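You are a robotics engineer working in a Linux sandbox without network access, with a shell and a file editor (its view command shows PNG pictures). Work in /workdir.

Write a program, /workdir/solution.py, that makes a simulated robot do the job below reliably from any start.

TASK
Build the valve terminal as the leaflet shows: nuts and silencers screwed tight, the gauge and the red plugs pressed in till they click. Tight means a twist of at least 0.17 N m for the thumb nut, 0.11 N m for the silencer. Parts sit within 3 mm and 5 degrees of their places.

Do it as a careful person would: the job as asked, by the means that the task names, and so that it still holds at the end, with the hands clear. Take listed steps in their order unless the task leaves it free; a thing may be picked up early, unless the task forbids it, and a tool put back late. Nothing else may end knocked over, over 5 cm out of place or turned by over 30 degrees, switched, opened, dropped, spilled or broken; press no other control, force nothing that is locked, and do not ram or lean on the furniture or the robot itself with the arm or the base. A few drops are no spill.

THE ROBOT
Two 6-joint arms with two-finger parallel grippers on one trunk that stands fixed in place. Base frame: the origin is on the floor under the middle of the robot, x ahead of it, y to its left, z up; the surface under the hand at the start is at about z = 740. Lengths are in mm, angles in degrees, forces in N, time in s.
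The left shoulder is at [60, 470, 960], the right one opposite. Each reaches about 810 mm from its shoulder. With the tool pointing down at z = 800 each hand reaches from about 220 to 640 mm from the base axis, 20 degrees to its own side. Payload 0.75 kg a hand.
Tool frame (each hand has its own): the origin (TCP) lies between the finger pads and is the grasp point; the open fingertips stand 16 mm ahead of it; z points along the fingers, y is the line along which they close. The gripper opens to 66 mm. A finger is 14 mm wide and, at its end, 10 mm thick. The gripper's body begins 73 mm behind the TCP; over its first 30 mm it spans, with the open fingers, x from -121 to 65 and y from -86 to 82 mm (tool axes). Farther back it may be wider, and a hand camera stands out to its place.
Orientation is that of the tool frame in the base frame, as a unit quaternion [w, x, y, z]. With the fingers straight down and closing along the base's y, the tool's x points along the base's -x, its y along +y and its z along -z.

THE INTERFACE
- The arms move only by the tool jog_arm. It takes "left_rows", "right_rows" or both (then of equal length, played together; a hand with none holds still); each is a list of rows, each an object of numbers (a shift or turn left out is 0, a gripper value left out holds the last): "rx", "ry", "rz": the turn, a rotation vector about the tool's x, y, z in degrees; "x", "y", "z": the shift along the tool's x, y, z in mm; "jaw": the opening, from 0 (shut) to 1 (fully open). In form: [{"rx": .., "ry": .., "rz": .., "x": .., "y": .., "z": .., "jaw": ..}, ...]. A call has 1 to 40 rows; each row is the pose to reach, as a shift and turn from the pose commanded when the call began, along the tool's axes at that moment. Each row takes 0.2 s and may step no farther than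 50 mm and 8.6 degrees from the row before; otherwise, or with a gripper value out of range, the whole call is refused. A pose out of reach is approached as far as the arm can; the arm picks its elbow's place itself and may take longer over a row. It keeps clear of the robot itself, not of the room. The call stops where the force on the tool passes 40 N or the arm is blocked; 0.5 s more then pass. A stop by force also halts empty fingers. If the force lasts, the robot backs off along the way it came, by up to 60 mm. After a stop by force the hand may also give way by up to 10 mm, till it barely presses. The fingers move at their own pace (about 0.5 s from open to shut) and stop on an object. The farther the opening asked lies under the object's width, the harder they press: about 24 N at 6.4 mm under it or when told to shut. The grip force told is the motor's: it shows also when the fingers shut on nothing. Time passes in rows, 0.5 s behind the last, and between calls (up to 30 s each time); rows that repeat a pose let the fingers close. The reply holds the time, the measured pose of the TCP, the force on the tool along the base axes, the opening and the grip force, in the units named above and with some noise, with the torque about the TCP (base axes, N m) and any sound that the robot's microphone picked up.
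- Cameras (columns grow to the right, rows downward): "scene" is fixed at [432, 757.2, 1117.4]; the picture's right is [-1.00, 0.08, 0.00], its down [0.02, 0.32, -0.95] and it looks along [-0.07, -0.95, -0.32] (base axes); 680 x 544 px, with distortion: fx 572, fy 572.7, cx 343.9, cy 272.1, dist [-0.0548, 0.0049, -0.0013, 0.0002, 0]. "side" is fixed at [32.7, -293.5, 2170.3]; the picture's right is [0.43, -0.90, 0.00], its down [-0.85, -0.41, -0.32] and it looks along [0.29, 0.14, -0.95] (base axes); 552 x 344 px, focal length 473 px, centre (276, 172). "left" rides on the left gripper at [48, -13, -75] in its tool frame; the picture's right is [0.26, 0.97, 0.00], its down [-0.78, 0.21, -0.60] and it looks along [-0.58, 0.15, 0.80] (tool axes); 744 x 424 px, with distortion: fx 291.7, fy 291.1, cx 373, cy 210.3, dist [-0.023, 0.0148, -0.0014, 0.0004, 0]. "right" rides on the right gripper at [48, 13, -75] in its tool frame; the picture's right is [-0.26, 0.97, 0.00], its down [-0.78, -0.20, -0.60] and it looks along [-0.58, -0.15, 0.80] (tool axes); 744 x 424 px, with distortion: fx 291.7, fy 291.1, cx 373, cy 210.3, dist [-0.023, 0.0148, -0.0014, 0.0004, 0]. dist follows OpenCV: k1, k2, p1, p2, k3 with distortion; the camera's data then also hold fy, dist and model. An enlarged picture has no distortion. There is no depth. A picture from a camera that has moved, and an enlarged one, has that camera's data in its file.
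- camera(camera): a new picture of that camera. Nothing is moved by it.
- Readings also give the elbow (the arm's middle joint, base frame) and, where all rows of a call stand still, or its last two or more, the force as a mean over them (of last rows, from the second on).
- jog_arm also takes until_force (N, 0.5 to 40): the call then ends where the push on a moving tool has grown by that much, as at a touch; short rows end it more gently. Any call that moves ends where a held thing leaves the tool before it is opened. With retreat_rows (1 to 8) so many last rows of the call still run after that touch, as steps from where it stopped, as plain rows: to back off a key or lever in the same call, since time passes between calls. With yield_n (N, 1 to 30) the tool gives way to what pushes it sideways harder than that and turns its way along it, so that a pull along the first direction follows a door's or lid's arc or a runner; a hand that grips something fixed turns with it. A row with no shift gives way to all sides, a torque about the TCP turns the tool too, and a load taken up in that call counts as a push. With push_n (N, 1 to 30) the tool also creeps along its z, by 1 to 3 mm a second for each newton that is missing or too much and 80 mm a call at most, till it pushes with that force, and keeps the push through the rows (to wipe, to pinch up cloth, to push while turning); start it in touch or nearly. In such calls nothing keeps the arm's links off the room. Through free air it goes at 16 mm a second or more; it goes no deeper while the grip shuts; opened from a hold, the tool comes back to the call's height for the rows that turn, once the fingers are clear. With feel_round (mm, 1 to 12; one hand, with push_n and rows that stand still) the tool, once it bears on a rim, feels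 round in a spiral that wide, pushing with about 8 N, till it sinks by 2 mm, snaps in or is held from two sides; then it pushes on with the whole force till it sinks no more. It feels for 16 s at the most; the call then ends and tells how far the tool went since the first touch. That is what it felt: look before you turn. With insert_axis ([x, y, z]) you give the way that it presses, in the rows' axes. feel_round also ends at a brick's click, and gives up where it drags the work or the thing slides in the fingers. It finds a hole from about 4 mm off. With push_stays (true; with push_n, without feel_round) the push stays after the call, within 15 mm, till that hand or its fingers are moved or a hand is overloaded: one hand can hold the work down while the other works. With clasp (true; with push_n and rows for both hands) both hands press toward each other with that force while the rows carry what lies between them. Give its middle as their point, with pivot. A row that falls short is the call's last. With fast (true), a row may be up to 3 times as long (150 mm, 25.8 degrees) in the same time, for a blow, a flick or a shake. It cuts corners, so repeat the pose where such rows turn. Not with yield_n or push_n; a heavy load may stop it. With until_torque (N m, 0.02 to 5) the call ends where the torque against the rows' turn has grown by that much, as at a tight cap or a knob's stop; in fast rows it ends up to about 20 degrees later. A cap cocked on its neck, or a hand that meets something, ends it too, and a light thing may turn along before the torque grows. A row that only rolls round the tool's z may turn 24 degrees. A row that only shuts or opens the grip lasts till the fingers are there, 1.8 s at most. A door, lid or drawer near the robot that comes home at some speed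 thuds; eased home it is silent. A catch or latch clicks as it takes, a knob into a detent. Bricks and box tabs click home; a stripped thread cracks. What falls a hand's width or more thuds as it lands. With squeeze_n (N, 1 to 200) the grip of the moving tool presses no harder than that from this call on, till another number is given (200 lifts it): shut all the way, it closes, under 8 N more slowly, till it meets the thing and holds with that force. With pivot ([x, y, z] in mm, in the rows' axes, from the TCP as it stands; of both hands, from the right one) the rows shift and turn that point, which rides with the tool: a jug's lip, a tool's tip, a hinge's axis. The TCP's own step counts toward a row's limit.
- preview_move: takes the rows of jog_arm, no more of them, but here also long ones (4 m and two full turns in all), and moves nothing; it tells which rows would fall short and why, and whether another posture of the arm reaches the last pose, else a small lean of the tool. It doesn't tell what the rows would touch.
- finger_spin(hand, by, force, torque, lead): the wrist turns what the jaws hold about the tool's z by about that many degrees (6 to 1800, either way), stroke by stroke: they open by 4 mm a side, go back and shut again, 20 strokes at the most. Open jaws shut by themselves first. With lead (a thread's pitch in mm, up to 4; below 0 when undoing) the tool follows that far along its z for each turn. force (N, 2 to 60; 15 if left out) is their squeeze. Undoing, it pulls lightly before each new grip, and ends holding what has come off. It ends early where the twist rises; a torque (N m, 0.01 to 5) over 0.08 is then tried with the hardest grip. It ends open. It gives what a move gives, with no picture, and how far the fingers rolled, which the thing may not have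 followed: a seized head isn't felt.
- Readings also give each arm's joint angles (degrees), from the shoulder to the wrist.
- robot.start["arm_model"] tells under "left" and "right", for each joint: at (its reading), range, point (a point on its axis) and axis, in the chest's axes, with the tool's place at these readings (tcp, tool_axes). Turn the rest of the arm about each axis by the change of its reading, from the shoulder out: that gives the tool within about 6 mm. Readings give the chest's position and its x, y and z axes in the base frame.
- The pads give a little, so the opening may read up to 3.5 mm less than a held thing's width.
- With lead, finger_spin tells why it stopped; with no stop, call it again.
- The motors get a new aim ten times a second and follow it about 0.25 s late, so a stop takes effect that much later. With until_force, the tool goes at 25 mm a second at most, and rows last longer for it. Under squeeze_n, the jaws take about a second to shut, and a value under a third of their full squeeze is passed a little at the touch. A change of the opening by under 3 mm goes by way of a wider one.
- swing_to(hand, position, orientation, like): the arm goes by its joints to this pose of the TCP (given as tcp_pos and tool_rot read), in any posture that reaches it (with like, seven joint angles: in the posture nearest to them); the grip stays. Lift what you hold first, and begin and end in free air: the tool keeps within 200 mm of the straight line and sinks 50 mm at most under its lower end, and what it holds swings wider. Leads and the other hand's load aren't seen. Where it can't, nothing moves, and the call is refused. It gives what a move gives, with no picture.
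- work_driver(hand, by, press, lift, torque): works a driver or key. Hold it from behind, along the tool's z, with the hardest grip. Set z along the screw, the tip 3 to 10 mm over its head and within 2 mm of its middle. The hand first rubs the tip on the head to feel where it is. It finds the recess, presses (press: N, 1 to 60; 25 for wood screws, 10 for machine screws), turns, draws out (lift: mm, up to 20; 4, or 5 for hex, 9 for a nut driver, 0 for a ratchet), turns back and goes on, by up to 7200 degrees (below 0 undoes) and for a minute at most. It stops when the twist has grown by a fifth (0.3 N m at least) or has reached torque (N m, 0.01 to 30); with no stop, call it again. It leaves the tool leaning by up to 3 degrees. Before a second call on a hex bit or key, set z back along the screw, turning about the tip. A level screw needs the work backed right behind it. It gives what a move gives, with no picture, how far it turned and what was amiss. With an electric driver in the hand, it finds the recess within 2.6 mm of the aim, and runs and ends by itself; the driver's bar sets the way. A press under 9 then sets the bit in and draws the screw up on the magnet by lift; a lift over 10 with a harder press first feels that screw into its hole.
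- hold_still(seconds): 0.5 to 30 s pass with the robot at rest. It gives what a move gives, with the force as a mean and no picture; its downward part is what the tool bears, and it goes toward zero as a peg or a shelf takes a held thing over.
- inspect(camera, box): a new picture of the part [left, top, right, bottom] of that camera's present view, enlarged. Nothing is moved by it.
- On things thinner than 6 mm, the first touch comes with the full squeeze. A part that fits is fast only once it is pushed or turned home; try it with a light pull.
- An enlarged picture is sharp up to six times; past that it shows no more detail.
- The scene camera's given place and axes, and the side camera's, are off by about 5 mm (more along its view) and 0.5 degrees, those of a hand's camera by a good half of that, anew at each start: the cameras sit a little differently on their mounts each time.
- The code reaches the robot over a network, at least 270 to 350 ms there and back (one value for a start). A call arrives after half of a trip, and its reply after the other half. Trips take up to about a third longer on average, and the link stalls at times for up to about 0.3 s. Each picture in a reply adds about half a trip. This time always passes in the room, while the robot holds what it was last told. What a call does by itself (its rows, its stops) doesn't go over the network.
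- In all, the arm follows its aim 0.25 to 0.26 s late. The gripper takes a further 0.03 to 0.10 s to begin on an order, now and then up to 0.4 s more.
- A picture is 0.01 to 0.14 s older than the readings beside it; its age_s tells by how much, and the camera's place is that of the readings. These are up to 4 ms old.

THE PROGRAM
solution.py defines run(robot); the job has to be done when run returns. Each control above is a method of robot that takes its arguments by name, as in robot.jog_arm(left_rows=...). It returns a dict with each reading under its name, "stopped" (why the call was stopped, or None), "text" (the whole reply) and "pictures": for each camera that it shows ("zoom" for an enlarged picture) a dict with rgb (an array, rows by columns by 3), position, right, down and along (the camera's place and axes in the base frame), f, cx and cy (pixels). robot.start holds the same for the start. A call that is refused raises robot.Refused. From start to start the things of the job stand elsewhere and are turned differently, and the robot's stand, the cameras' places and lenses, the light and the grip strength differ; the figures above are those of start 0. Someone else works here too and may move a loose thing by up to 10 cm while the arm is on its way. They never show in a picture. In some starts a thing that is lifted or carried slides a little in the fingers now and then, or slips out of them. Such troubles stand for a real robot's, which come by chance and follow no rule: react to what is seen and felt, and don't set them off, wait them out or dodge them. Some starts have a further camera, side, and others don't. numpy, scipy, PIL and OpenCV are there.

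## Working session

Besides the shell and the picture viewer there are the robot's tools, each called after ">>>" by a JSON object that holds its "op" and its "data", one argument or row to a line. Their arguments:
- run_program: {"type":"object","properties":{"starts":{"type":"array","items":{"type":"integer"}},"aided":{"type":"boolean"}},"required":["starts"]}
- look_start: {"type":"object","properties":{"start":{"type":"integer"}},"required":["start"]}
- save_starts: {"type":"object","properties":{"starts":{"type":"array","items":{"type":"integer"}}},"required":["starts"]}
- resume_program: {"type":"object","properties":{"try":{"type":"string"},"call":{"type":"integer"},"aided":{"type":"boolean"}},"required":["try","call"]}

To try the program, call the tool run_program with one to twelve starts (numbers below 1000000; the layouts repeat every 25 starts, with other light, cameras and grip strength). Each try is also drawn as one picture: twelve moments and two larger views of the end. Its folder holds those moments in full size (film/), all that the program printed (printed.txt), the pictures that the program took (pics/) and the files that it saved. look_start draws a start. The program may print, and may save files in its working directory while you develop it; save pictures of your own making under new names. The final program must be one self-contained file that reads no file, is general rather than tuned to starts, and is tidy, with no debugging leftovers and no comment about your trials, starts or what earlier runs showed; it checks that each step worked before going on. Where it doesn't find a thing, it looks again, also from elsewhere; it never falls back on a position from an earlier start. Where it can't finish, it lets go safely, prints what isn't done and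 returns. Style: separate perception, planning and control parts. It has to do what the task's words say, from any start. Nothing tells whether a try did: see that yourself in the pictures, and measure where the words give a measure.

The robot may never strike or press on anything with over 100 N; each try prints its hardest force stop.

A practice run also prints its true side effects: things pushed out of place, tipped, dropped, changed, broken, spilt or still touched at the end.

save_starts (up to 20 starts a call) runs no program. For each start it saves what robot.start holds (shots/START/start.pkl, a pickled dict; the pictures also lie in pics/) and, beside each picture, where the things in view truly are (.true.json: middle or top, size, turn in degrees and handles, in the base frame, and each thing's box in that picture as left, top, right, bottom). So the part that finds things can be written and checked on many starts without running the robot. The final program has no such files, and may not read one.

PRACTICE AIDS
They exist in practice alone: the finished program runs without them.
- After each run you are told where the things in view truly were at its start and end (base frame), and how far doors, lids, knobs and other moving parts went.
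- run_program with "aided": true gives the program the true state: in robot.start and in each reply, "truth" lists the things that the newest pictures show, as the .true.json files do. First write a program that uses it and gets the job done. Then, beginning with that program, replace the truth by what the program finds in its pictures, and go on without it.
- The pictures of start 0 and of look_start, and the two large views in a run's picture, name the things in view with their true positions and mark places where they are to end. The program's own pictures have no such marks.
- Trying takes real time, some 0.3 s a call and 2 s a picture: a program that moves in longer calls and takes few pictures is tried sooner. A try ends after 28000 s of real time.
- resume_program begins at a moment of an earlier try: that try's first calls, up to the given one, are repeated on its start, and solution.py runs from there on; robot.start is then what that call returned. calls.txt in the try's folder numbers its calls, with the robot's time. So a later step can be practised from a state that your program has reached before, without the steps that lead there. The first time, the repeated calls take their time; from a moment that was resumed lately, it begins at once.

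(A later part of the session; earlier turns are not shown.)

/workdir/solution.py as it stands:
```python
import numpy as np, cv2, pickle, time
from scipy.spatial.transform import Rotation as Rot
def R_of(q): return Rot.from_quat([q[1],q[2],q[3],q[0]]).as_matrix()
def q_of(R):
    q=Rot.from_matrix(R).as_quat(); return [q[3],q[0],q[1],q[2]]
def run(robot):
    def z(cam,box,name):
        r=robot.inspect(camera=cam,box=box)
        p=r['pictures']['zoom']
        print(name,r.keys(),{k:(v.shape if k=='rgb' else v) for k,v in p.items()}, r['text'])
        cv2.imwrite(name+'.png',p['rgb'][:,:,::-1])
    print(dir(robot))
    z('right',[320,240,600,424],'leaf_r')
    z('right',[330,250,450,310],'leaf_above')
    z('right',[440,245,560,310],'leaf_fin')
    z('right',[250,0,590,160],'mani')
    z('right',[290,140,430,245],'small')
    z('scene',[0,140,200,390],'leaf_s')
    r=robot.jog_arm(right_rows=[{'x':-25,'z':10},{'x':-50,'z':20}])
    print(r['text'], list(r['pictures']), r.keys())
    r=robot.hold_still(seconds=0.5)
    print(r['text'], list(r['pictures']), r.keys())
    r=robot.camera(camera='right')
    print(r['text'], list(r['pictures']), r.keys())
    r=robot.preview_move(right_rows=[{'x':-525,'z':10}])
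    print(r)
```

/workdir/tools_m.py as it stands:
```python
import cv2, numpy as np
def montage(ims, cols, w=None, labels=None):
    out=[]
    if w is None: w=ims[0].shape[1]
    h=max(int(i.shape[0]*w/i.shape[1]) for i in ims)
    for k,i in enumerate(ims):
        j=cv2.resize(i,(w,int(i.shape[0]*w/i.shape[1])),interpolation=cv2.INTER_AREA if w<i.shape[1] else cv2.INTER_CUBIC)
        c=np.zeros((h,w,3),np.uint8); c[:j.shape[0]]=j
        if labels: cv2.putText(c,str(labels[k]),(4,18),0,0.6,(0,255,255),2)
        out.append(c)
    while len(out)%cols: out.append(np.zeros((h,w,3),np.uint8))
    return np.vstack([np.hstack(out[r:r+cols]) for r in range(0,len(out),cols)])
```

View /workdir/tmp/a.png

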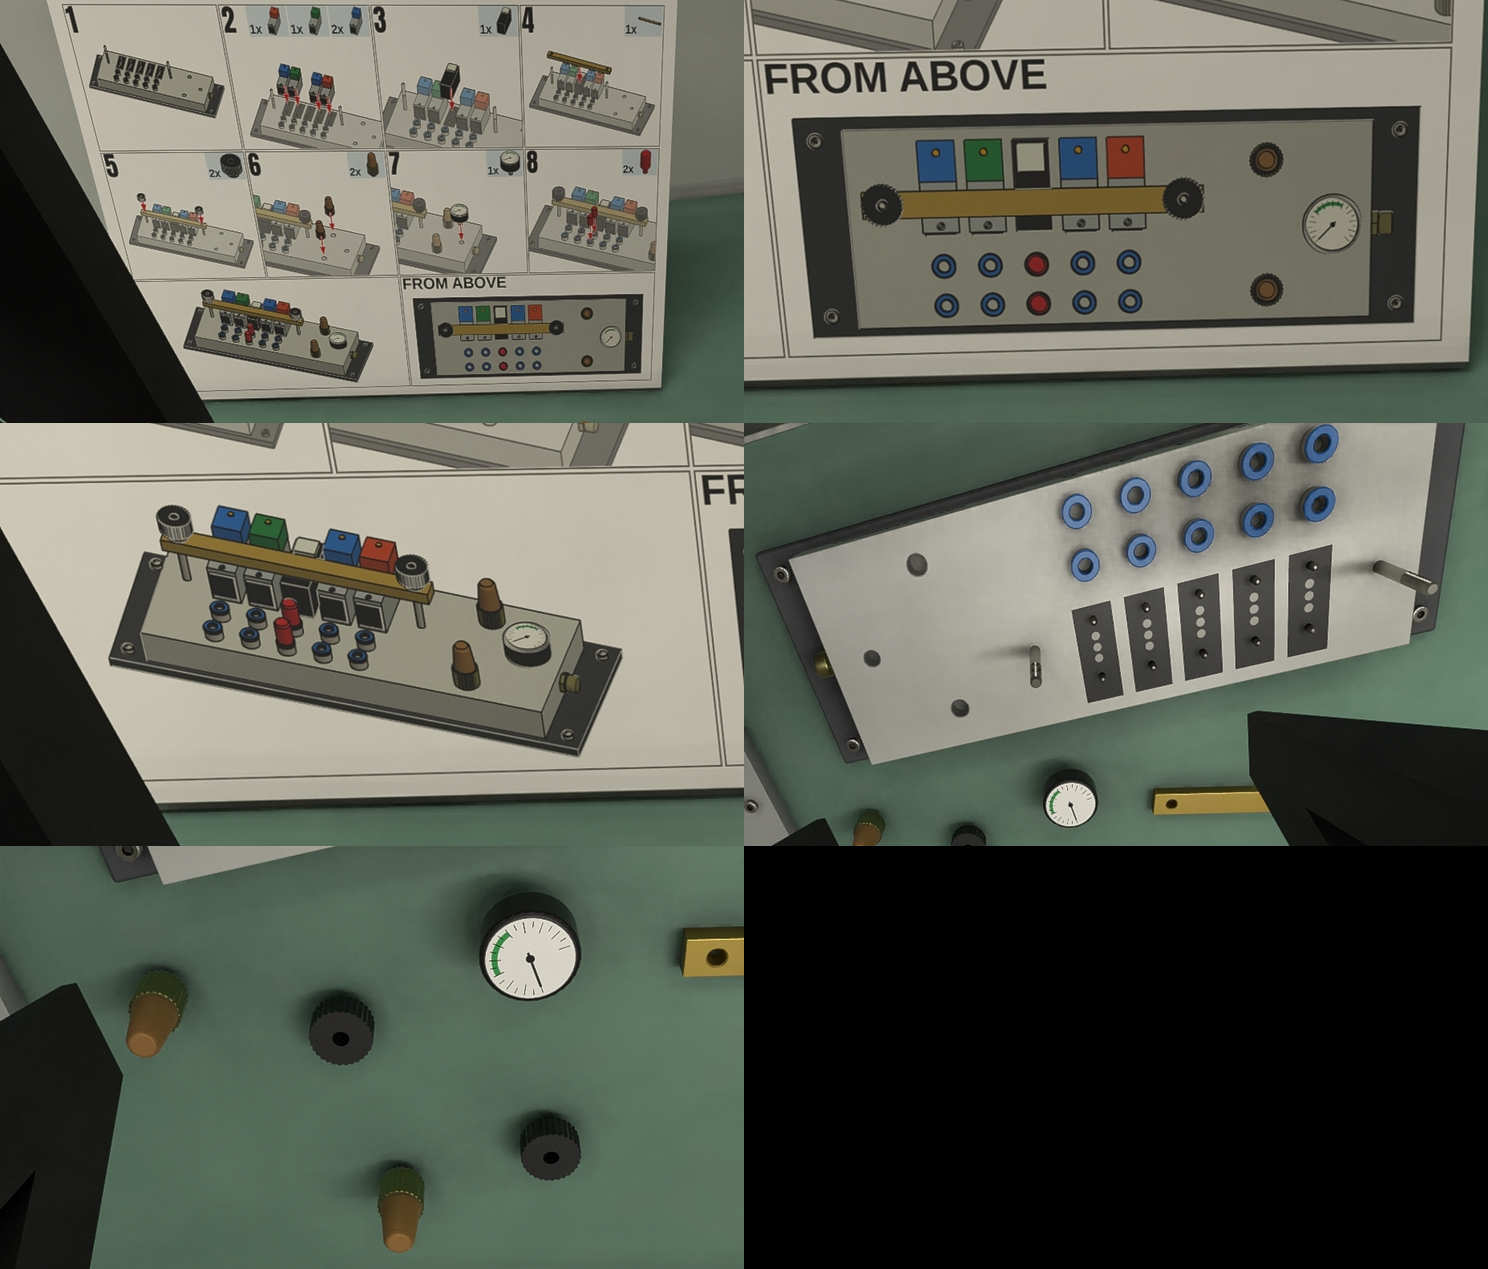

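```bash
cd /workdir
cat > tmp/k.py <<'E'
import pickle,json,glob,cv2,numpy as np,sys
sys.path.insert(0,'.')
from tools_m import *
np.set_printoptions(precision=1,suppress=True,linewidth=200)
ims=[]
for s in range(25):
    d=pickle.load(open(f'shots/{s}/start.pkl','rb'))
    th={}
    for f in glob.glob(f'shots/{s}/pics/*.true.json'):
        for t in json.load(open(f))['things']:
            th[(t['name'],tuple(t['centre']))]=t
    o=[]
    for k,t in sorted(th.items()):
        if k[0].split()[-1] not in 'valve block bar nut silencer plug gauge': continue
        c=np.array(t['centre'][:2]); l=np.linalg.norm(c-[60,470]); r=np.linalg.norm(c-[60,-470])
        o.append(f"{k[0].split()[-1][:3]} {'L' if l<r else 'R'}{min(l,r):.0f}")
    print(s,' '.join(o))
    # top view from side cam
    p=d['pictures']['side']
    xs=np.arange(900,200,-2.);ys=np.arange(400,-650,-2.)
    X,Y=np.meshgrid(xs,ys,indexing='ij'); P=np.stack([X,Y,np.full_like(X,765)],-1)-p['position']
    z=P@p['along']; u=P@p['right']/z*p['f']+p['cx']; v=P@p['down']/z*p['f']+p['cy']
    im=cv2.remap(p['rgb'][:,:,::-1].copy(),u.astype('f4'),v.astype('f4'),cv2.INTER_CUBIC)
    for sy in(470,-470):
        for r in (600,): cv2.circle(im,(int((400-sy)/2),int((900-60)/2)),r//2,(0,255,255),1,cv2.LINE_AA)
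    ims.append(im)
cv2.imwrite('tmp/a.png',montage(ims,5,380,list(range(25))))
E
python3 tmp/k.py
```

```text
0 blo L661 plu R230 plu R382 bar R636 gau R499 sil R429 sil R560 val L361 val L456 val L534 val L620 nut R482 nut R581
1 blo R728 plu R596 plu R496 bar L662 gau R490 sil R313 sil R498 val L458 val L650 val R624 val L614 nut R443 nut R315
2 blo L648 plu R396 plu R450 bar L709 gau R312 sil R624 sil R645 val L371 val L453 val L550 val L618 nut R615 nut R557
3 blo L617 plu R470 plu R319 bar L660 gau R631 sil R317 sil R676 val L382 val L514 val L505 val R596 nut R525 nut R554
4 blo R649 plu R486 plu R539 bar L705 gau R225 sil R435 sil R536 val L417 val L462 val R508 val L597 nut L549 nut R557
5 blo L527 plu R307 plu R350 bar R599 gau R226 sil R280 sil R383 val L386 val L457 val L536 val L653 nut R233 nut R514
6 blo L386 plu R557 plu R520 bar L692 gau R287 sil R506 sil R665 val L435 val L412 val R622 val L586 nut R584 nut R600
7 blo L487 plu R326 plu R331 bar L647 gau R568 sil R382 sil R593 val L425 val L445 val L439 val L652 nut L504 nut R627
8 blo R656 plu R214 plu R499 bar L590 gau R496 sil R309 sil R423 val L356 val L457 val L426 val R555 nut R510 nut R583
9 blo L591 plu R464 plu R544 bar R635 gau R294 sil R362 sil R508 val L436 val L500 val L445 val L524 nut R526 nut R513
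10 blo R634 plu R314 plu R368 bar R660 gau R552 sil R529 sil R655 val R531 val L486 val L592 val L688 nut R280 nut R568
11 blo L477 plu R529 plu R592 bar R659 gau R322 sil R292 sil R622 val L405 val L546 val L641 val L712 nut R400 nut R404
12 blo L449 plu R547 plu R555 bar L672 gau R457 sil R547 sil R548 val R484 val L536 val L560 val L663 nut R513 nut R591
13 blo L381 plu R527 plu R545 bar R697 gau R509 sil R295 sil R595 val L463 val L542 val R596 val L657 nut R588 nut R614
14 blo L468 plu R306 plu R330 bar R646 gau R574 sil R289 sil R493 val L402 val L490 val L716 val L740 nut R304 nut L584
15 blo R571 plu R585 plu R624 bar L675 gau R541 sil R282 sil R433 val L456 val L583 val L524 val R641 nut R350 nut R653
16 blo R639 plu R373 plu R595 bar L500 gau R285 sil R567 sil R558 val L448 val L387 val L686 val L625 nut R522 nut R581
17 blo L595 plu R540 plu R642 bar R700 gau R512 sil R446 sil R606 val L425 val R624 val L512 val L666 nut R583 nut L634
18 blo L606 plu R298 plu R485 bar L634 gau R465 sil R502 sil R534 val L404 val L480 val L481 val L607 nut R241 nut R528
19 blo L437 plu R420 plu R516 bar R647 gau R323 sil R542 sil R678 val L396 val L495 val L665 val L631 nut R603 nut R531
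20 blo L596 plu R351 plu R634 bar R690 gau R303 sil R306 sil R432 val L413 val L443 val L546 val L523 nut R519 nut R610
21 blo L529 plu R522 plu R503 bar R641 gau R627 sil R562 sil R580 val L383 val L473 val L573 val L615 nut R276 nut R564
22 blo L637 plu R648 plu R486 bar R583 gau R446 sil R241 sil R484 val L381 val L467 val L544 val R553 nut L618 nut R504
23 blo R632 plu R371 plu R579 bar R707 gau R310 sil R568 sil R541 val L396 val L527 val L618 val L632 nut R520 nut R605
24 blo L691 plu R564 plu R640 bar L615 gau R496 sil R273 sil R548 val L429 val L460 val L642 val R672 nut R569 nut R595
```

View /workdir/tmp/a.png

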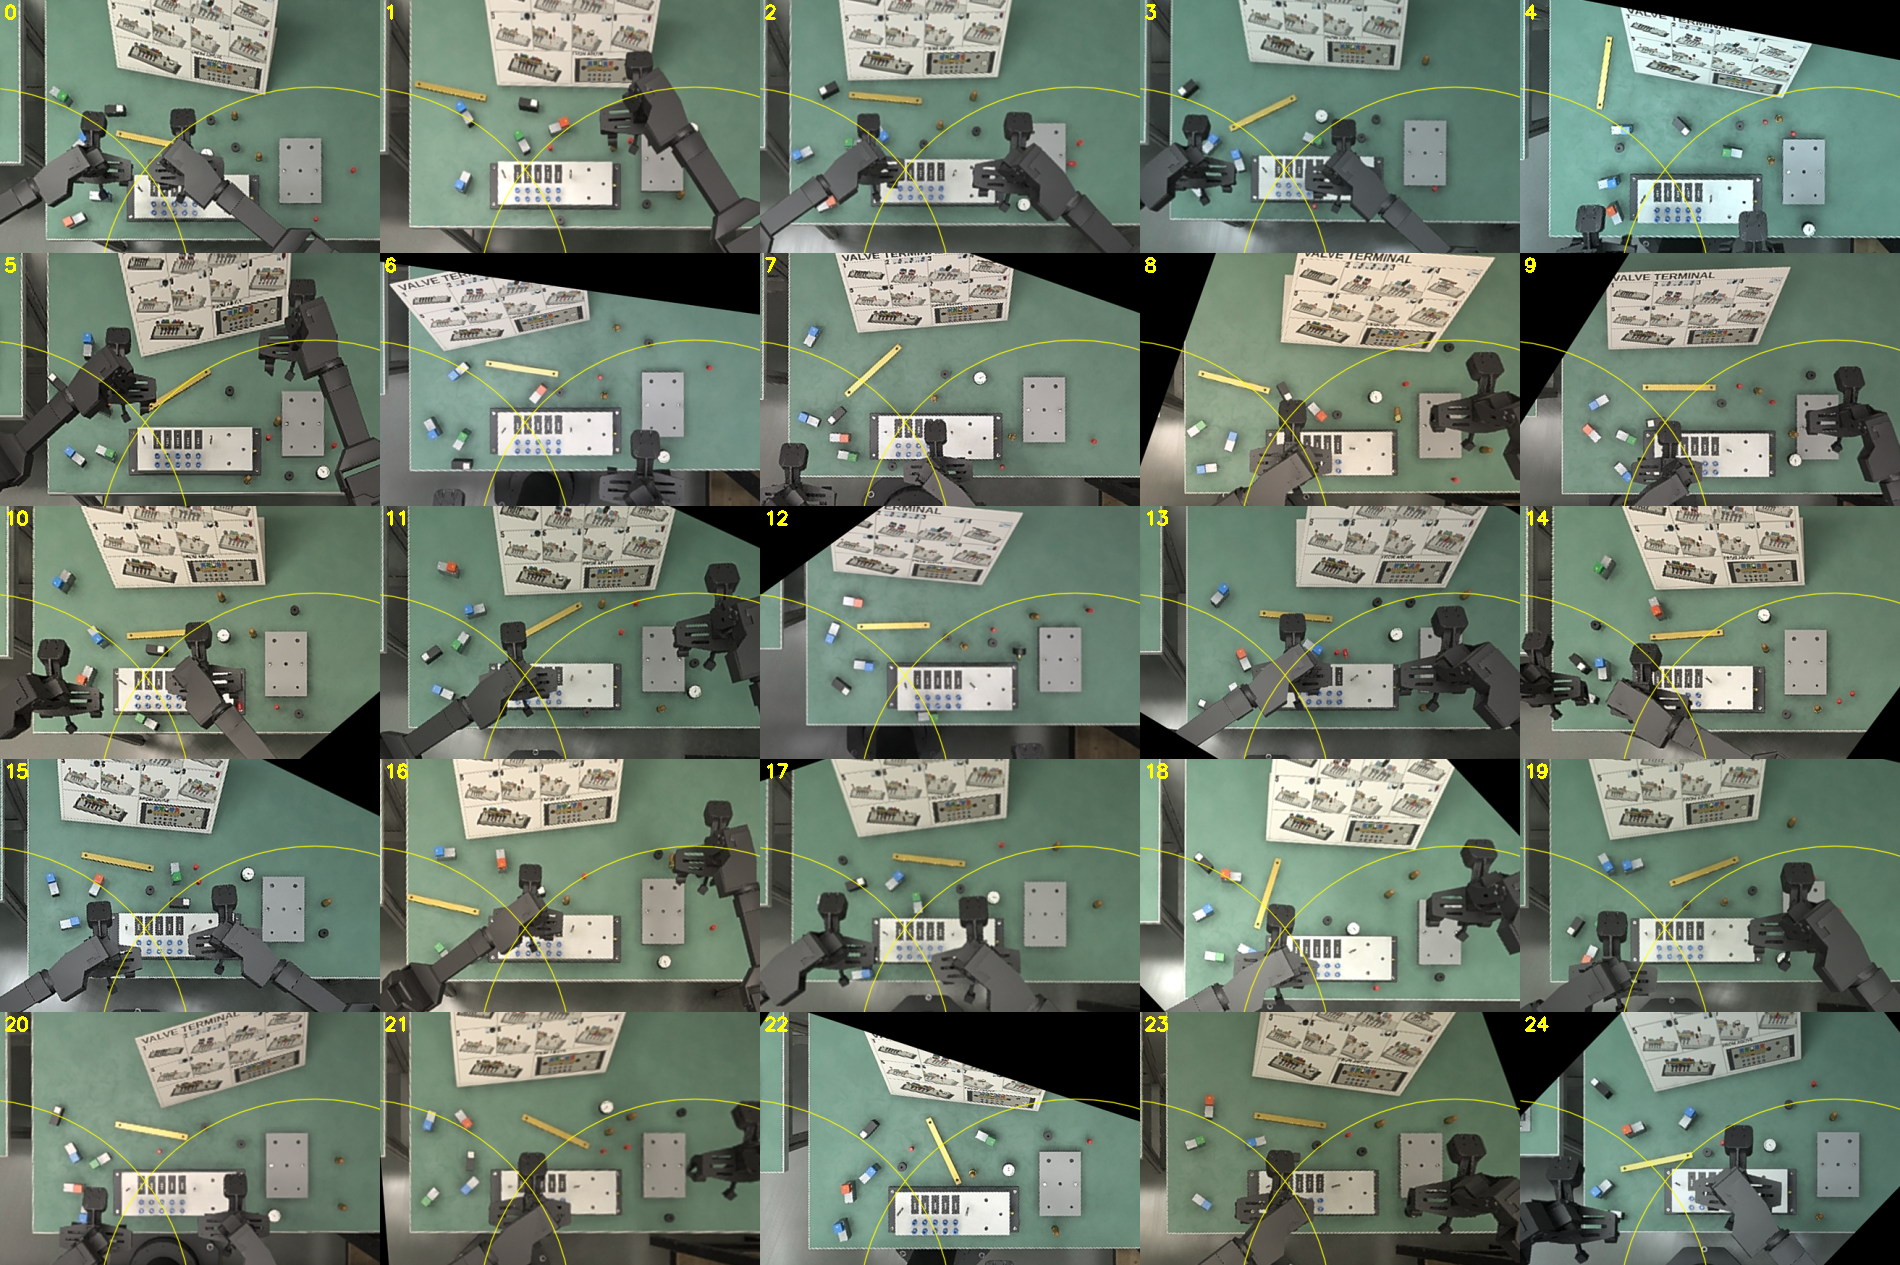

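```bash
cd /workdir; mkdir -p exp; cat > exp/base.py <<'E'
import numpy as np, cv2, pickle, time
from scipy.spatial.transform import Rotation as Rot
np.set_printoptions(precision=2,suppress=True,linewidth=200)
def R_of(q): return Rot.from_quat([q[1],q[2],q[3],q[0]]).as_matrix()
def q_of(R):
    q=Rot.from_matrix(R).as_quat(); return [float(q[3]),float(q[0]),float(q[1]),float(q[2])]
def rot(v): return Rot.from_rotvec(np.radians(np.asarray(v,float))).as_matrix()
def rvec(R): return np.degrees(Rot.from_matrix(R).as_rotvec())
def T_of(R,p):
    T=np.eye(4); T[:3,:3]=R; T[:3,3]=p; return T
def inv(T): return T_of(T[:3,:3].T,-T[:3,:3].T@T[:3,3])
DOWN=np.diag([-1.,1,-1])
def tool(p,yaw=0,tilt=0,side=0):
    return T_of(rot([0,0,yaw])@rot([0,-tilt,0])@rot([side,0,0])@DOWN,p)
class Arm:
    def __init__(s,robot,hand,log):
        s.robot=robot; s.hand=hand; s.log=log; s.r=robot.start; s.cmd=s.read()
    def read(s): return T_of(R_of(s.r[s.hand+'_tool_rot']),s.r[s.hand+'_tcp_pos'])
    def q(s): return np.array(s.r[s.hand+'_joint angles'])
    def rows(s,Ts,jaw=None):
        out=[]
        for T in Ts:
            D=inv(s.cmd)@T; v=rvec(D[:3,:3])
            row=dict(x=D[0,3],y=D[1,3],z=D[2,3],rx=v[0],ry=v[1],rz=v[2])
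            if jaw is not None: row['jaw']=jaw
            out.append({k:float(x) for k,x in row.items()})
        return out
    def play(s,Ts,jaw=None,**kw):
        for i in range(0,len(Ts),40):
            part=Ts[i:i+40]
            s.r=s.robot.jog_arm(**{s.hand+'_rows':s.rows(part,jaw)},**kw)
            s.cmd=part[-1].copy()
            s.log.append(dict(kind='move',hand=s.hand,cmd=s.cmd.copy(),r={k:v for k,v in s.r.items() if k!='pictures'}))
            if s.r['stopped']:
                print('STOP',s.r['stopped']); s.cmd=s.read(); break
        return s.r
    def line(s,A,B,step=35,ang=8):
        v=rvec(A[:3,:3].T@B[:3,:3]); d=B[:3,3]-A[:3,3]
        n=int(max(1,np.ceil(np.linalg.norm(d)/step),np.ceil(np.linalg.norm(v)/ang)))
        return [T_of(A[:3,:3]@rot(v*k/n),A[:3,3]+d*k/n) for k in range(1,n+1)]
    def go(s,T,jaw=None,hold=2,step=35,**kw):
        return s.play(s.line(s.cmd,T,step)+[T]*hold,jaw,**kw)
    def swing(s,T,like=None):
        kw={} if like is None else dict(like=like)
        s.r=s.robot.swing_to(hand=s.hand,position=[float(x) for x in T[:3,3]],orientation=q_of(T[:3,:3]),**kw)
        s.cmd=T.copy(); return s.r
    def hold(s,t=0.5):
        s.r=s.robot.hold_still(seconds=t); return s.r
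    def pic(s,box=None,cam=None,tag=''):
        cam=cam or s.hand
        r=s.robot.camera(camera=cam) if box is None else s.robot.inspect(camera=cam,box=[int(b) for b in box])
        p=dict(r['pictures'][cam if box is None else 'zoom'])
        p['png']=cv2.imencode('.png',p.pop('rgb')[:,:,::-1])[1]
        s.log.append(dict(kind='pic',hand=s.hand,cam=cam,box=box,tag=tag,p=p,cmd=s.cmd.copy(),truth=r.get('truth'),r={k:v for k,v in s.r.items() if k!='pictures'}))
        return p
def project(p,X):
    d=np.atleast_2d(X)-p['position']; z=d@p['along']
    return np.stack([d@p['right']/z*p['f']+p['cx'],d@p['down']/z*p['f']+p['cy']],-1)
def box_on(p,X,zoom,W=744,H=424):
    u=project(p,X)[0]; w,h=W/zoom,H/zoom
    l=np.clip(u[0]-w/2,0,W-w); t=np.clip(u[1]-h/2,0,H-h)
    return [l,t,l+w,t+h]
E
cat > exp/e1.py <<'E'
def run(robot):
    log=[]; L=Arm(robot,'left',log); R=Arm(robot,'right',log)
    try:
        R.pic(cam='scene'); R.pic(cam='side')
        L.go(tool([300,400,1050]))
        R.go(tool([300,-400,1050]))
        R.pic(cam='side'); R.pic([200,140,360,260],cam='side');R.pic([300,240,430,380],cam='scene')
        rng=np.random.default_rng(0)
        M=np.array([400,-100,770.])
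        for A,park in((R,[300,-400,1050]),(L,[300,400,1050])):
            sg=1 if A.hand=='left' else -1
            head=np.degrees(np.arctan2(M[1]-470*sg,340))
            k=0
            for yaw in [0,-45,-90,-45,0,45,90,45,0] :
              for j in range(2):
                p=np.array([rng.uniform(300,400),rng.uniform(-200,-40) if sg<0 else rng.uniform(0,60),rng.uniform(850,960)])
                lean=rng.uniform(0,25) if j else 0
                T=tool(p,yaw)
                ax=rot([0,0,head+rng.uniform(-40,40)])@np.array([0,-lean,0])
                T[:3,:3]=rot(ax)@T[:3,:3]
                if sg>0: T[:3,3]+=T[:3,2]*[1,1,0]*150
                A.go(T,hold=3)
                A.pic(tag='cal')
                print(A.hand,yaw,T[:3,3],A.read()[:3,3]-T[:3,3],rvec(A.read()[:3,:3]@T[:3,:3].T),A.q())
            A.go(tool(park))
    finally:
        pickle.dump(log,open('log.pkl','wb'))
E
cat exp/base.py exp/e1.py > solution.py
```

```text
(no output)
```

>>> {"op": "run_program", "data": {
  "starts": [0],
  "aided": true
}}

```text
start 0: the program ran to its end; ended at 125 s after 81 calls; force stops 0; side effects: none; picture: runs/005_start0/film.png
truly, at the start (base frame, mm): solenoid valve middle [500.0, 168.0, 763.0], turned -135.0 degrees; solenoid valve middle [631.0, 228.0, 763.0], turned 145.0 degrees; blanking block middle [592.0, 78.0, 757.0], turned -179.0 degrees; solenoid valve middle [353.0, 120.0, 763.0], turned 177.0 degrees; solenoid valve middle [286.0, 188.0, 763.0], turned 26.0 degrees; clamp bar middle [512.0, -22.0, 745.0], turned -102.0 degrees; thumb nut middle [567.0, -186.0, 749.0], turned -127.0 degrees; silencer middle [462.0, -319.0, 762.0], turned -109.0 degrees; blanking plug middle [425.0, -581.0, 754.0], turned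 -32.0 degrees; thumb nut middle [491.0, -255.0, 749.0], turned -67.0 degrees; silencer middle [576.0, -253.0, 762.0], turned -167.0 degrees; blanking plug middle [290.0, -478.0, 754.0], turned -148.0 degrees; pressure gauge middle [464.0, -177.0, 757.0], turned 143.0 degrees
truly, at the end (base frame, mm): solenoid valve middle [500.0, 168.0, 763.0], turned -135.0 degrees; solenoid valve middle [631.0, 228.0, 763.0], turned 145.0 degrees; blanking block middle [592.0, 78.0, 757.0], turned -179.0 degrees; solenoid valve middle [353.0, 120.0, 763.0], turned 177.0 degrees; solenoid valve middle [286.0, 188.0, 763.0], turned 26.0 degrees; clamp bar middle [512.0, -22.0, 745.0], turned -102.0 degrees; thumb nut middle [567.0, -186.0, 749.0], turned -127.0 degrees; silencer middle [462.0, -319.0, 762.0], turned -109.0 degrees; blanking plug middle [425.0, -581.0, 754.0], turned -32.0 degrees; thumb nut middle [491.0, -255.0, 749.0], turned -67.0 degrees; silencer middle [576.0, -253.0, 762.0], turned -167.0 degrees; blanking plug middle [290.0, -478.0, 754.0], turned -148.0 degrees; pressure gauge middle [464.0, -177.0, 757.0], turned 143.0 degrees; light sensor middle [554.0, 452.0, 770.0], turned -90.0 degrees; reflector middle [609.0, 452.0, 773.0], turned -90.0 degrees
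 ] [-0.69  0.67 -0.02] [ 47.9  10.7   0.  110.3  -3.2  55.9 -40.3]
right 45 [ 358.03 -152.21  923.92] [-1.73 -1.39  2.48] [ 0.15 -0.06  0.28] [46.8 18.2  0.  91.3  0.1 70.4  1.4]
right 45 [ 394.21 -141.58  861.6 ] [1.19 4.08 6.2 ] [ 0.19 -0.28  0.12] [ 40.4  22.8   0.   97.9  13.9  47.8 -13.1]
right 0 [344.04 -47.27 904.99] [ 0.26 -1.33  3.91] [ 0.   -0.46  0.11] [56.1 33.6  0.  69.6 -0.3 76.7 56.1]
right 0 [362.02 -40.78 954.38] [ -0.22   1.28 -12.48] [-1.6   0.75 -0.1 ] [54.  29.1  0.  71.3  2.7 70.2 53.4]
left 0 [349.74  31.76 936.44] [-0.24  1.84  4.86] [-0.46 -0.11  0.11] [56.4 35.7  0.  59.6  0.2 84.2 56.4]
left 0 [379.13  37.75 952.53] [-0.73 -0.15  4.27] [-0.18 -0.12  0.11] [53.9 36.6  0.  55.2 -0.6 85.2 54. ]
left -45 [392.74  58.08 851.62] [ 2.56 -4.18  7.68] [-0.73 -0.57  0.18] [51.2 41.6  0.  65.   0.  72.5  6.3]
left -45 [452.66  28.45 866.36] [ -0.46   2.35 -16.86] [1.27 1.21 0.04] [ 51.3  40.8   0.   71.6 -12.5  47.6  13. ]
left -90 [382.24  28.8  875.56] [0.66 2.2  6.24] [-0.41 -0.41  0.65] [ 53.7  43.1   0.   57.7  -0.1  78.6 -35.6]
left -90 [418.52   3.93 909.28] [0.58 0.67 7.12] [ 0.07 -0.01  0.09] [ 54.2  45.3   0.   47.9  -5.6  77.3 -34.9]
left -45 [304.05  43.92 917.58] [  2.95   2.38 -11.88] [ 1.47  0.26 -0.03] [60.  31.3  0.  74.2 -0.5 76.  15.1]
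left -45 [402.12 -13.03 933.37] [-1.02  0.03  6.83] [-0.44  0.25 -0.03] [56.9 44.6  0.  44.8 -6.4 79.7 12.4]
left 0 [306.61  50.48 857.34] [ -0.81   2.62 -12.84] [ 1.6   0.46 -0.11] [59.6 34.5  0.  81.1 -0.4 66.1 59.6]
left 0 [346.01  41.32 911.85] [ -4.51   4.28 -16.85] [2.01 1.15 0.19] [55.5 32.1  0.  75.1  2.7 69.2 54.7]
left 45 [388.81  13.55 863.7 ] [-0.51  1.85  3.6 ] [-0.17 -0.19 -0.23] [54.2 48.4  0.  50.7  0.  80.7 98.9]
left 45 [367.33  -2.01 939.07] [  2.97   1.31 -14.07] [1.31 0.64 0.04] [54.9 36.6  0.  62.   5.1 69.8 98.7]
left 90 [341.29  49.09 918.92] [ -1.19  -1.69 -14.12] [ 0.97  0.65 -0.08] [ 56.5  34.5   0.   68.8   0.   77.9 146.3]
left 90 [339.26 -21.06 915.33] [ -0.76   1.66 -13.23] [1.47 0.65 0.3 ] [ 56.7  34.    0.   72.5  12.4  57.2 141.8]
left 45 [340.65  54.6  854.74] [ 1.75 -1.5   6.96] [-0.74 -0.31  0.28] [ 55.8  35.1   0.   76.3   0.2  67.7 101. ]
left 45 [340.34  26.03 851.1 ] [ 2.16 -2.63  8.5 ] [-0.55 -0.47  0.35] [55.6 35.4  0.  76.8  6.3 59.8 98.1]
left 0 [365.26  16.43 927.29] [1.74 2.17 4.11] [-0.57  0.    0.69] [55.6 41.8  0.  50.6  0.4 87.1 56.3]
left 0 [323.24  29.44 856.54] [  1.16   1.16 -12.74] [1.39 0.61 0.  ] [58.6 33.9  0.  82.6  1.  55.6 58. ]
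```

```bash
cd /workdir; ls runs; cat $(ls -d runs/* | tail -1)/printed.txt
```

```text
002_start1
004_start0
005_start0
right 0 [ 363.7  -156.83  854.51] [-0.5  -2.57  1.79] [-0.23  0.23 -0.11] [45.7 24.2  0.  96.6  0.1 59.6 45.6]
right 0 [381.33 -53.96 916.73] [-0.73 -2.94  1.17] [-0.12 -0.   -0.01] [52.4 24.4  0.  85.2 -0.7 52.3 52.7]
right -45 [393.51 -69.46 850.3 ] [-3.21  0.36  2.6 ] [ 0.06 -0.15  0.59] [50.6 39.4  0.  70.4 -0.1 70.  95. ]
right -45 [303.36 -83.26 869.32] [ 1.14 -1.74 -8.82] [-1.05  0.58 -0.09] [ 58.9  17.6   0.  109.3  -5.4  33.1 107.9]
right -90 [ 329.97 -132.37  853.12] [-0.37 -0.83  2.98] [ 0.08 -0.08  0.32] [ 51.4  23.5   0.   97.8   0.   58.6 141. ]
right -90 [367.06 -96.45 917.69] [-1.46 -2.55 -4.29] [-0.66  0.32 -0.14] [ 48.1  23.5   0.   86.1   6.4  63.7 135.7]
right -45 [398.08 -90.31 921.55] [-0.28 -1.29  4.05] [ 0.04  0.11 -0.54] [48.2 32.7  0.  67.8  0.1 79.4 93.6]
right -45 [ 338.89 -178.38  929.36] [-0.19  0.28 -8.46] [-0.62  0.74  0.16] [ 48.    6.9   0.  109.8  -4.2  51.8  94.9]
right 0 [348.58 -57.68 952.74] [ 0.22 -1.12  2.36] [ 0.   -0.11 -0.34] [54.9 30.6  0.  65.7 -0.1 83.6 55.3]
right 0 [ 357.15 -148.5   915.37] [-2.25  0.2  -7.47] [-1.05  0.74  0.09] [48.2 16.   0.  98.8 -1.7 58.2 48.8]
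right 45 [ 389.03 -163.65  918.55] [-3.73  0.35  1.95] [ 0.19 -0.17 -0.23] [43.3 21.   0.  88.1  0.  70.7 -1.5]
right 45 [383.26 -74.06 876.33] [ 2.04 -0.34  7.17] [-0.03 -0.28 -0.35] [ 56.5  26.5   0.   89.9 -20.4  49.4  23.2]
right 90 [ 333.61 -175.96  899.54] [-0.21  2.16 -6.54] [-0.65  0.49  0.08] [ 47.3  16.    0.  101.6  -0.1  63.2 -42.8]
right 90 [ 323.06 -191.68  894.5 ] [ 0.04 -0.52 -4.4 ] [-0.69  0.67 -0.02] [ 47.9  10.7   0.  110.3  -3.2  55.9 -40.3]
right 45 [ 358.03 -152.21  923.92] [-1.73 -1.39  2.48] [ 0.15 -0.06  0.28] [46.8 18.2  0.  91.3  0.1 70.4  1.4]
right 45 [ 394.21 -141.58  861.6 ] [1.19 4.08 6.2 ] [ 0.19 -0.28  0.12] [ 40.4  22.8   0.   97.9  13.9  47.8 -13.1]
right 0 [344.04 -47.27 904.99] [ 0.26 -1.33  3.91] [ 0.   -0.46  0.11] [56.1 33.6  0.  69.6 -0.3 76.7 56.1]
right 0 [362.02 -40.78 954.38] [ -0.22   1.28 -12.48] [-1.6   0.75 -0.1 ] [54.  29.1  0.  71.3  2.7 70.2 53.4]
left 0 [349.74  31.76 936.44] [-0.24  1.84  4.86] [-0.46 -0.11  0.11] [56.4 35.7  0.  59.6  0.2 84.2 56.4]
left 0 [379.13  37.75 952.53] [-0.73 -0.15  4.27] [-0.18 -0.12  0.11] [53.9 36.6  0.  55.2 -0.6 85.2 54. ]
left -45 [392.74  58.08 851.62] [ 2.56 -4.18  7.68] [-0.73 -0.57  0.18] [51.2 41.6  0.  65.   0.  72.5  6.3]
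left -45 [452.66  28.45 866.36] [ -0.46   2.35 -16.86] [1.27 1.21 0.04] [ 51.3  40.8   0.   71.6 -12.5  47.6  13. ]
left -90 [382.24  28.8  875.56] [0.66 2.2  6.24] [-0.41 -0.41  0.65] [ 53.7  43.1   0.   57.7  -0.1  78.6 -35.6]
left -90 [418.52   3.93 909.28] [0.58 0.67 7.12] [ 0.07 -0.01  0.09] [ 54.2  45.3   0.   47.9  -5.6  77.3 -34.9]
left -45 [304.05  43.92 917.58] [  2.95   2.38 -11.88] [ 1.47  0.26 -0.03] [60.  31.3  0.  74.2 -0.5 76.  15.1]
left -45 [402.12 -13.03 933.37] [-1.02  0.03  6.83] [-0.44  0.25 -0.03] [56.9 44.6  0.  44.8 -6.4 79.7 12.4]
left 0 [306.61  50.48 857.34] [ -0.81   2.62 -12.84] [ 1.6   0.46 -0.11] [59.6 34.5  0.  81.1 -0.4 66.1 59.6]
left 0 [346.01  41.32 911.85] [ -4.51   4.28 -16.85] [2.01 1.15 0.19] [55.5 32.1  0.  75.1  2.7 69.2 54.7]
left 45 [388.81  13.55 863.7 ] [-0.51  1.85  3.6 ] [-0.17 -0.19 -0.23] [54.2 48.4  0.  50.7  0.  80.7 98.9]
left 45 [367.33  -2.01 939.07] [  2.97   1.31 -14.07] [1.31 0.64 0.04] [54.9 36.6  0.  62.   5.1 69.8 98.7]
left 90 [341.29  49.09 918.92] [ -1.19  -1.69 -14.12] [ 0.97  0.65 -0.08] [ 56.5  34.5   0.   68.8   0.   77.9 146.3]
left 90 [339.26 -21.06 915.33] [ -0.76   1.66 -13.23] [1.47 0.65 0.3 ] [ 56.7  34.    0.   72.5  12.4  57.2 141.8]
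left 45 [340.65  54.6  854.74] [ 1.75 -1.5   6.96] [-0.74 -0.31  0.28] [ 55.8  35.1   0.   76.3   0.2  67.7 101. ]
left 45 [340.34  26.03 851.1 ] [ 2.16 -2.63  8.5 ] [-0.55 -0.47  0.35] [55.6 35.4  0.  76.8  6.3 59.8 98.1]
left 0 [365.26  16.43 927.29] [1.74 2.17 4.11] [-0.57  0.    0.69] [55.6 41.8  0.  50.6  0.4 87.1 56.3]
left 0 [323.24  29.44 856.54] [  1.16   1.16 -12.74] [1.39 0.61 0.  ] [58.6 33.9  0.  82.6  1.  55.6 58. ]
```

```bash
cd /workdir; cat > exp/kin.py <<'E'
def _R(axis,deg):
    return rot(np.asarray(axis,float)*deg)
UP=305.94; OFF=11.31; FORE=300.; HAND=200.
def fk(hand,q,links=False):
    sg=1 if hand=='right' else -1
    T=T_of(rot([0,0,sg*q[0]]),[60,-470*sg,960])
    T=T@T_of(rot([0,q[1],0]),[0,0,0]); T=T@T_of(rot([0,q[2],0]),[60,0,300])
    T=T@T_of(rot([0,0,sg*q[3]]),[0,0,FORE])@T_of(rot([0,q[4],0]),[0,0,0])@T_of(rot([0,0,sg*q[5]]),[0,0,HAND])
    return T
def ik(hand,T,near):
    from scipy.optimize import least_squares
    def f(q):
        F=fk(hand,q); return np.r_[F[:3,3]-T[:3,3],5*rvec(F[:3,:3].T@T[:3,:3])]
    return least_squares(f,near).x
def q6(q): return np.array(q)[[0,1,3,4,5,6]]
E
cat > tmp/a1.py <<'E'
exec(open('exp/base.py').read()); exec(open('exp/kin.py').read())
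from tools_m import *
log=pickle.load(open('runs/005_start0/log.pkl','rb'))
prev={}
for e in log:
    if e['kind']!='move': continue
    h=e['hand']; q=q6(e['r'][h+'_joint angles']); F=fk(h,q); T=T_of(R_of(e['r'][h+'_tool_rot']),e['r'][h+'_tcp_pos'])
    qc=ik(h,e['cmd'],q)
    d=qc-prev.get(h,qc); prev[h]=qc
    print(h[0],(F[:3,3]-T[:3,3]).round(1),'dq',np.round(d).astype(int),'err',(q-qc).round(1),'F',e['r'][h+'_force'])
ims=[cv2.imdecode(e['p']['png'],1) for e in log if e['kind']=='pic']
cv2.imwrite('tmp/a.png',montage([ims[i] for i in (3,4,5,9,17,24)],2))
E
PYTHONPATH=. python3 tmp/a1.py
```

```text
Traceback (most recent call last):
  File "/workdir/tmp/a1.py", line 1, in <module>
    exec(open('exp/base.py').read()); exec(open('exp/kin.py').read())
    ~~~~^^^^^^^^^^^^^^^^^^^^^^^^^^^^
  File "<string>", line 1, in <module>
ModuleNotFoundError: No module named 'cv2'
```

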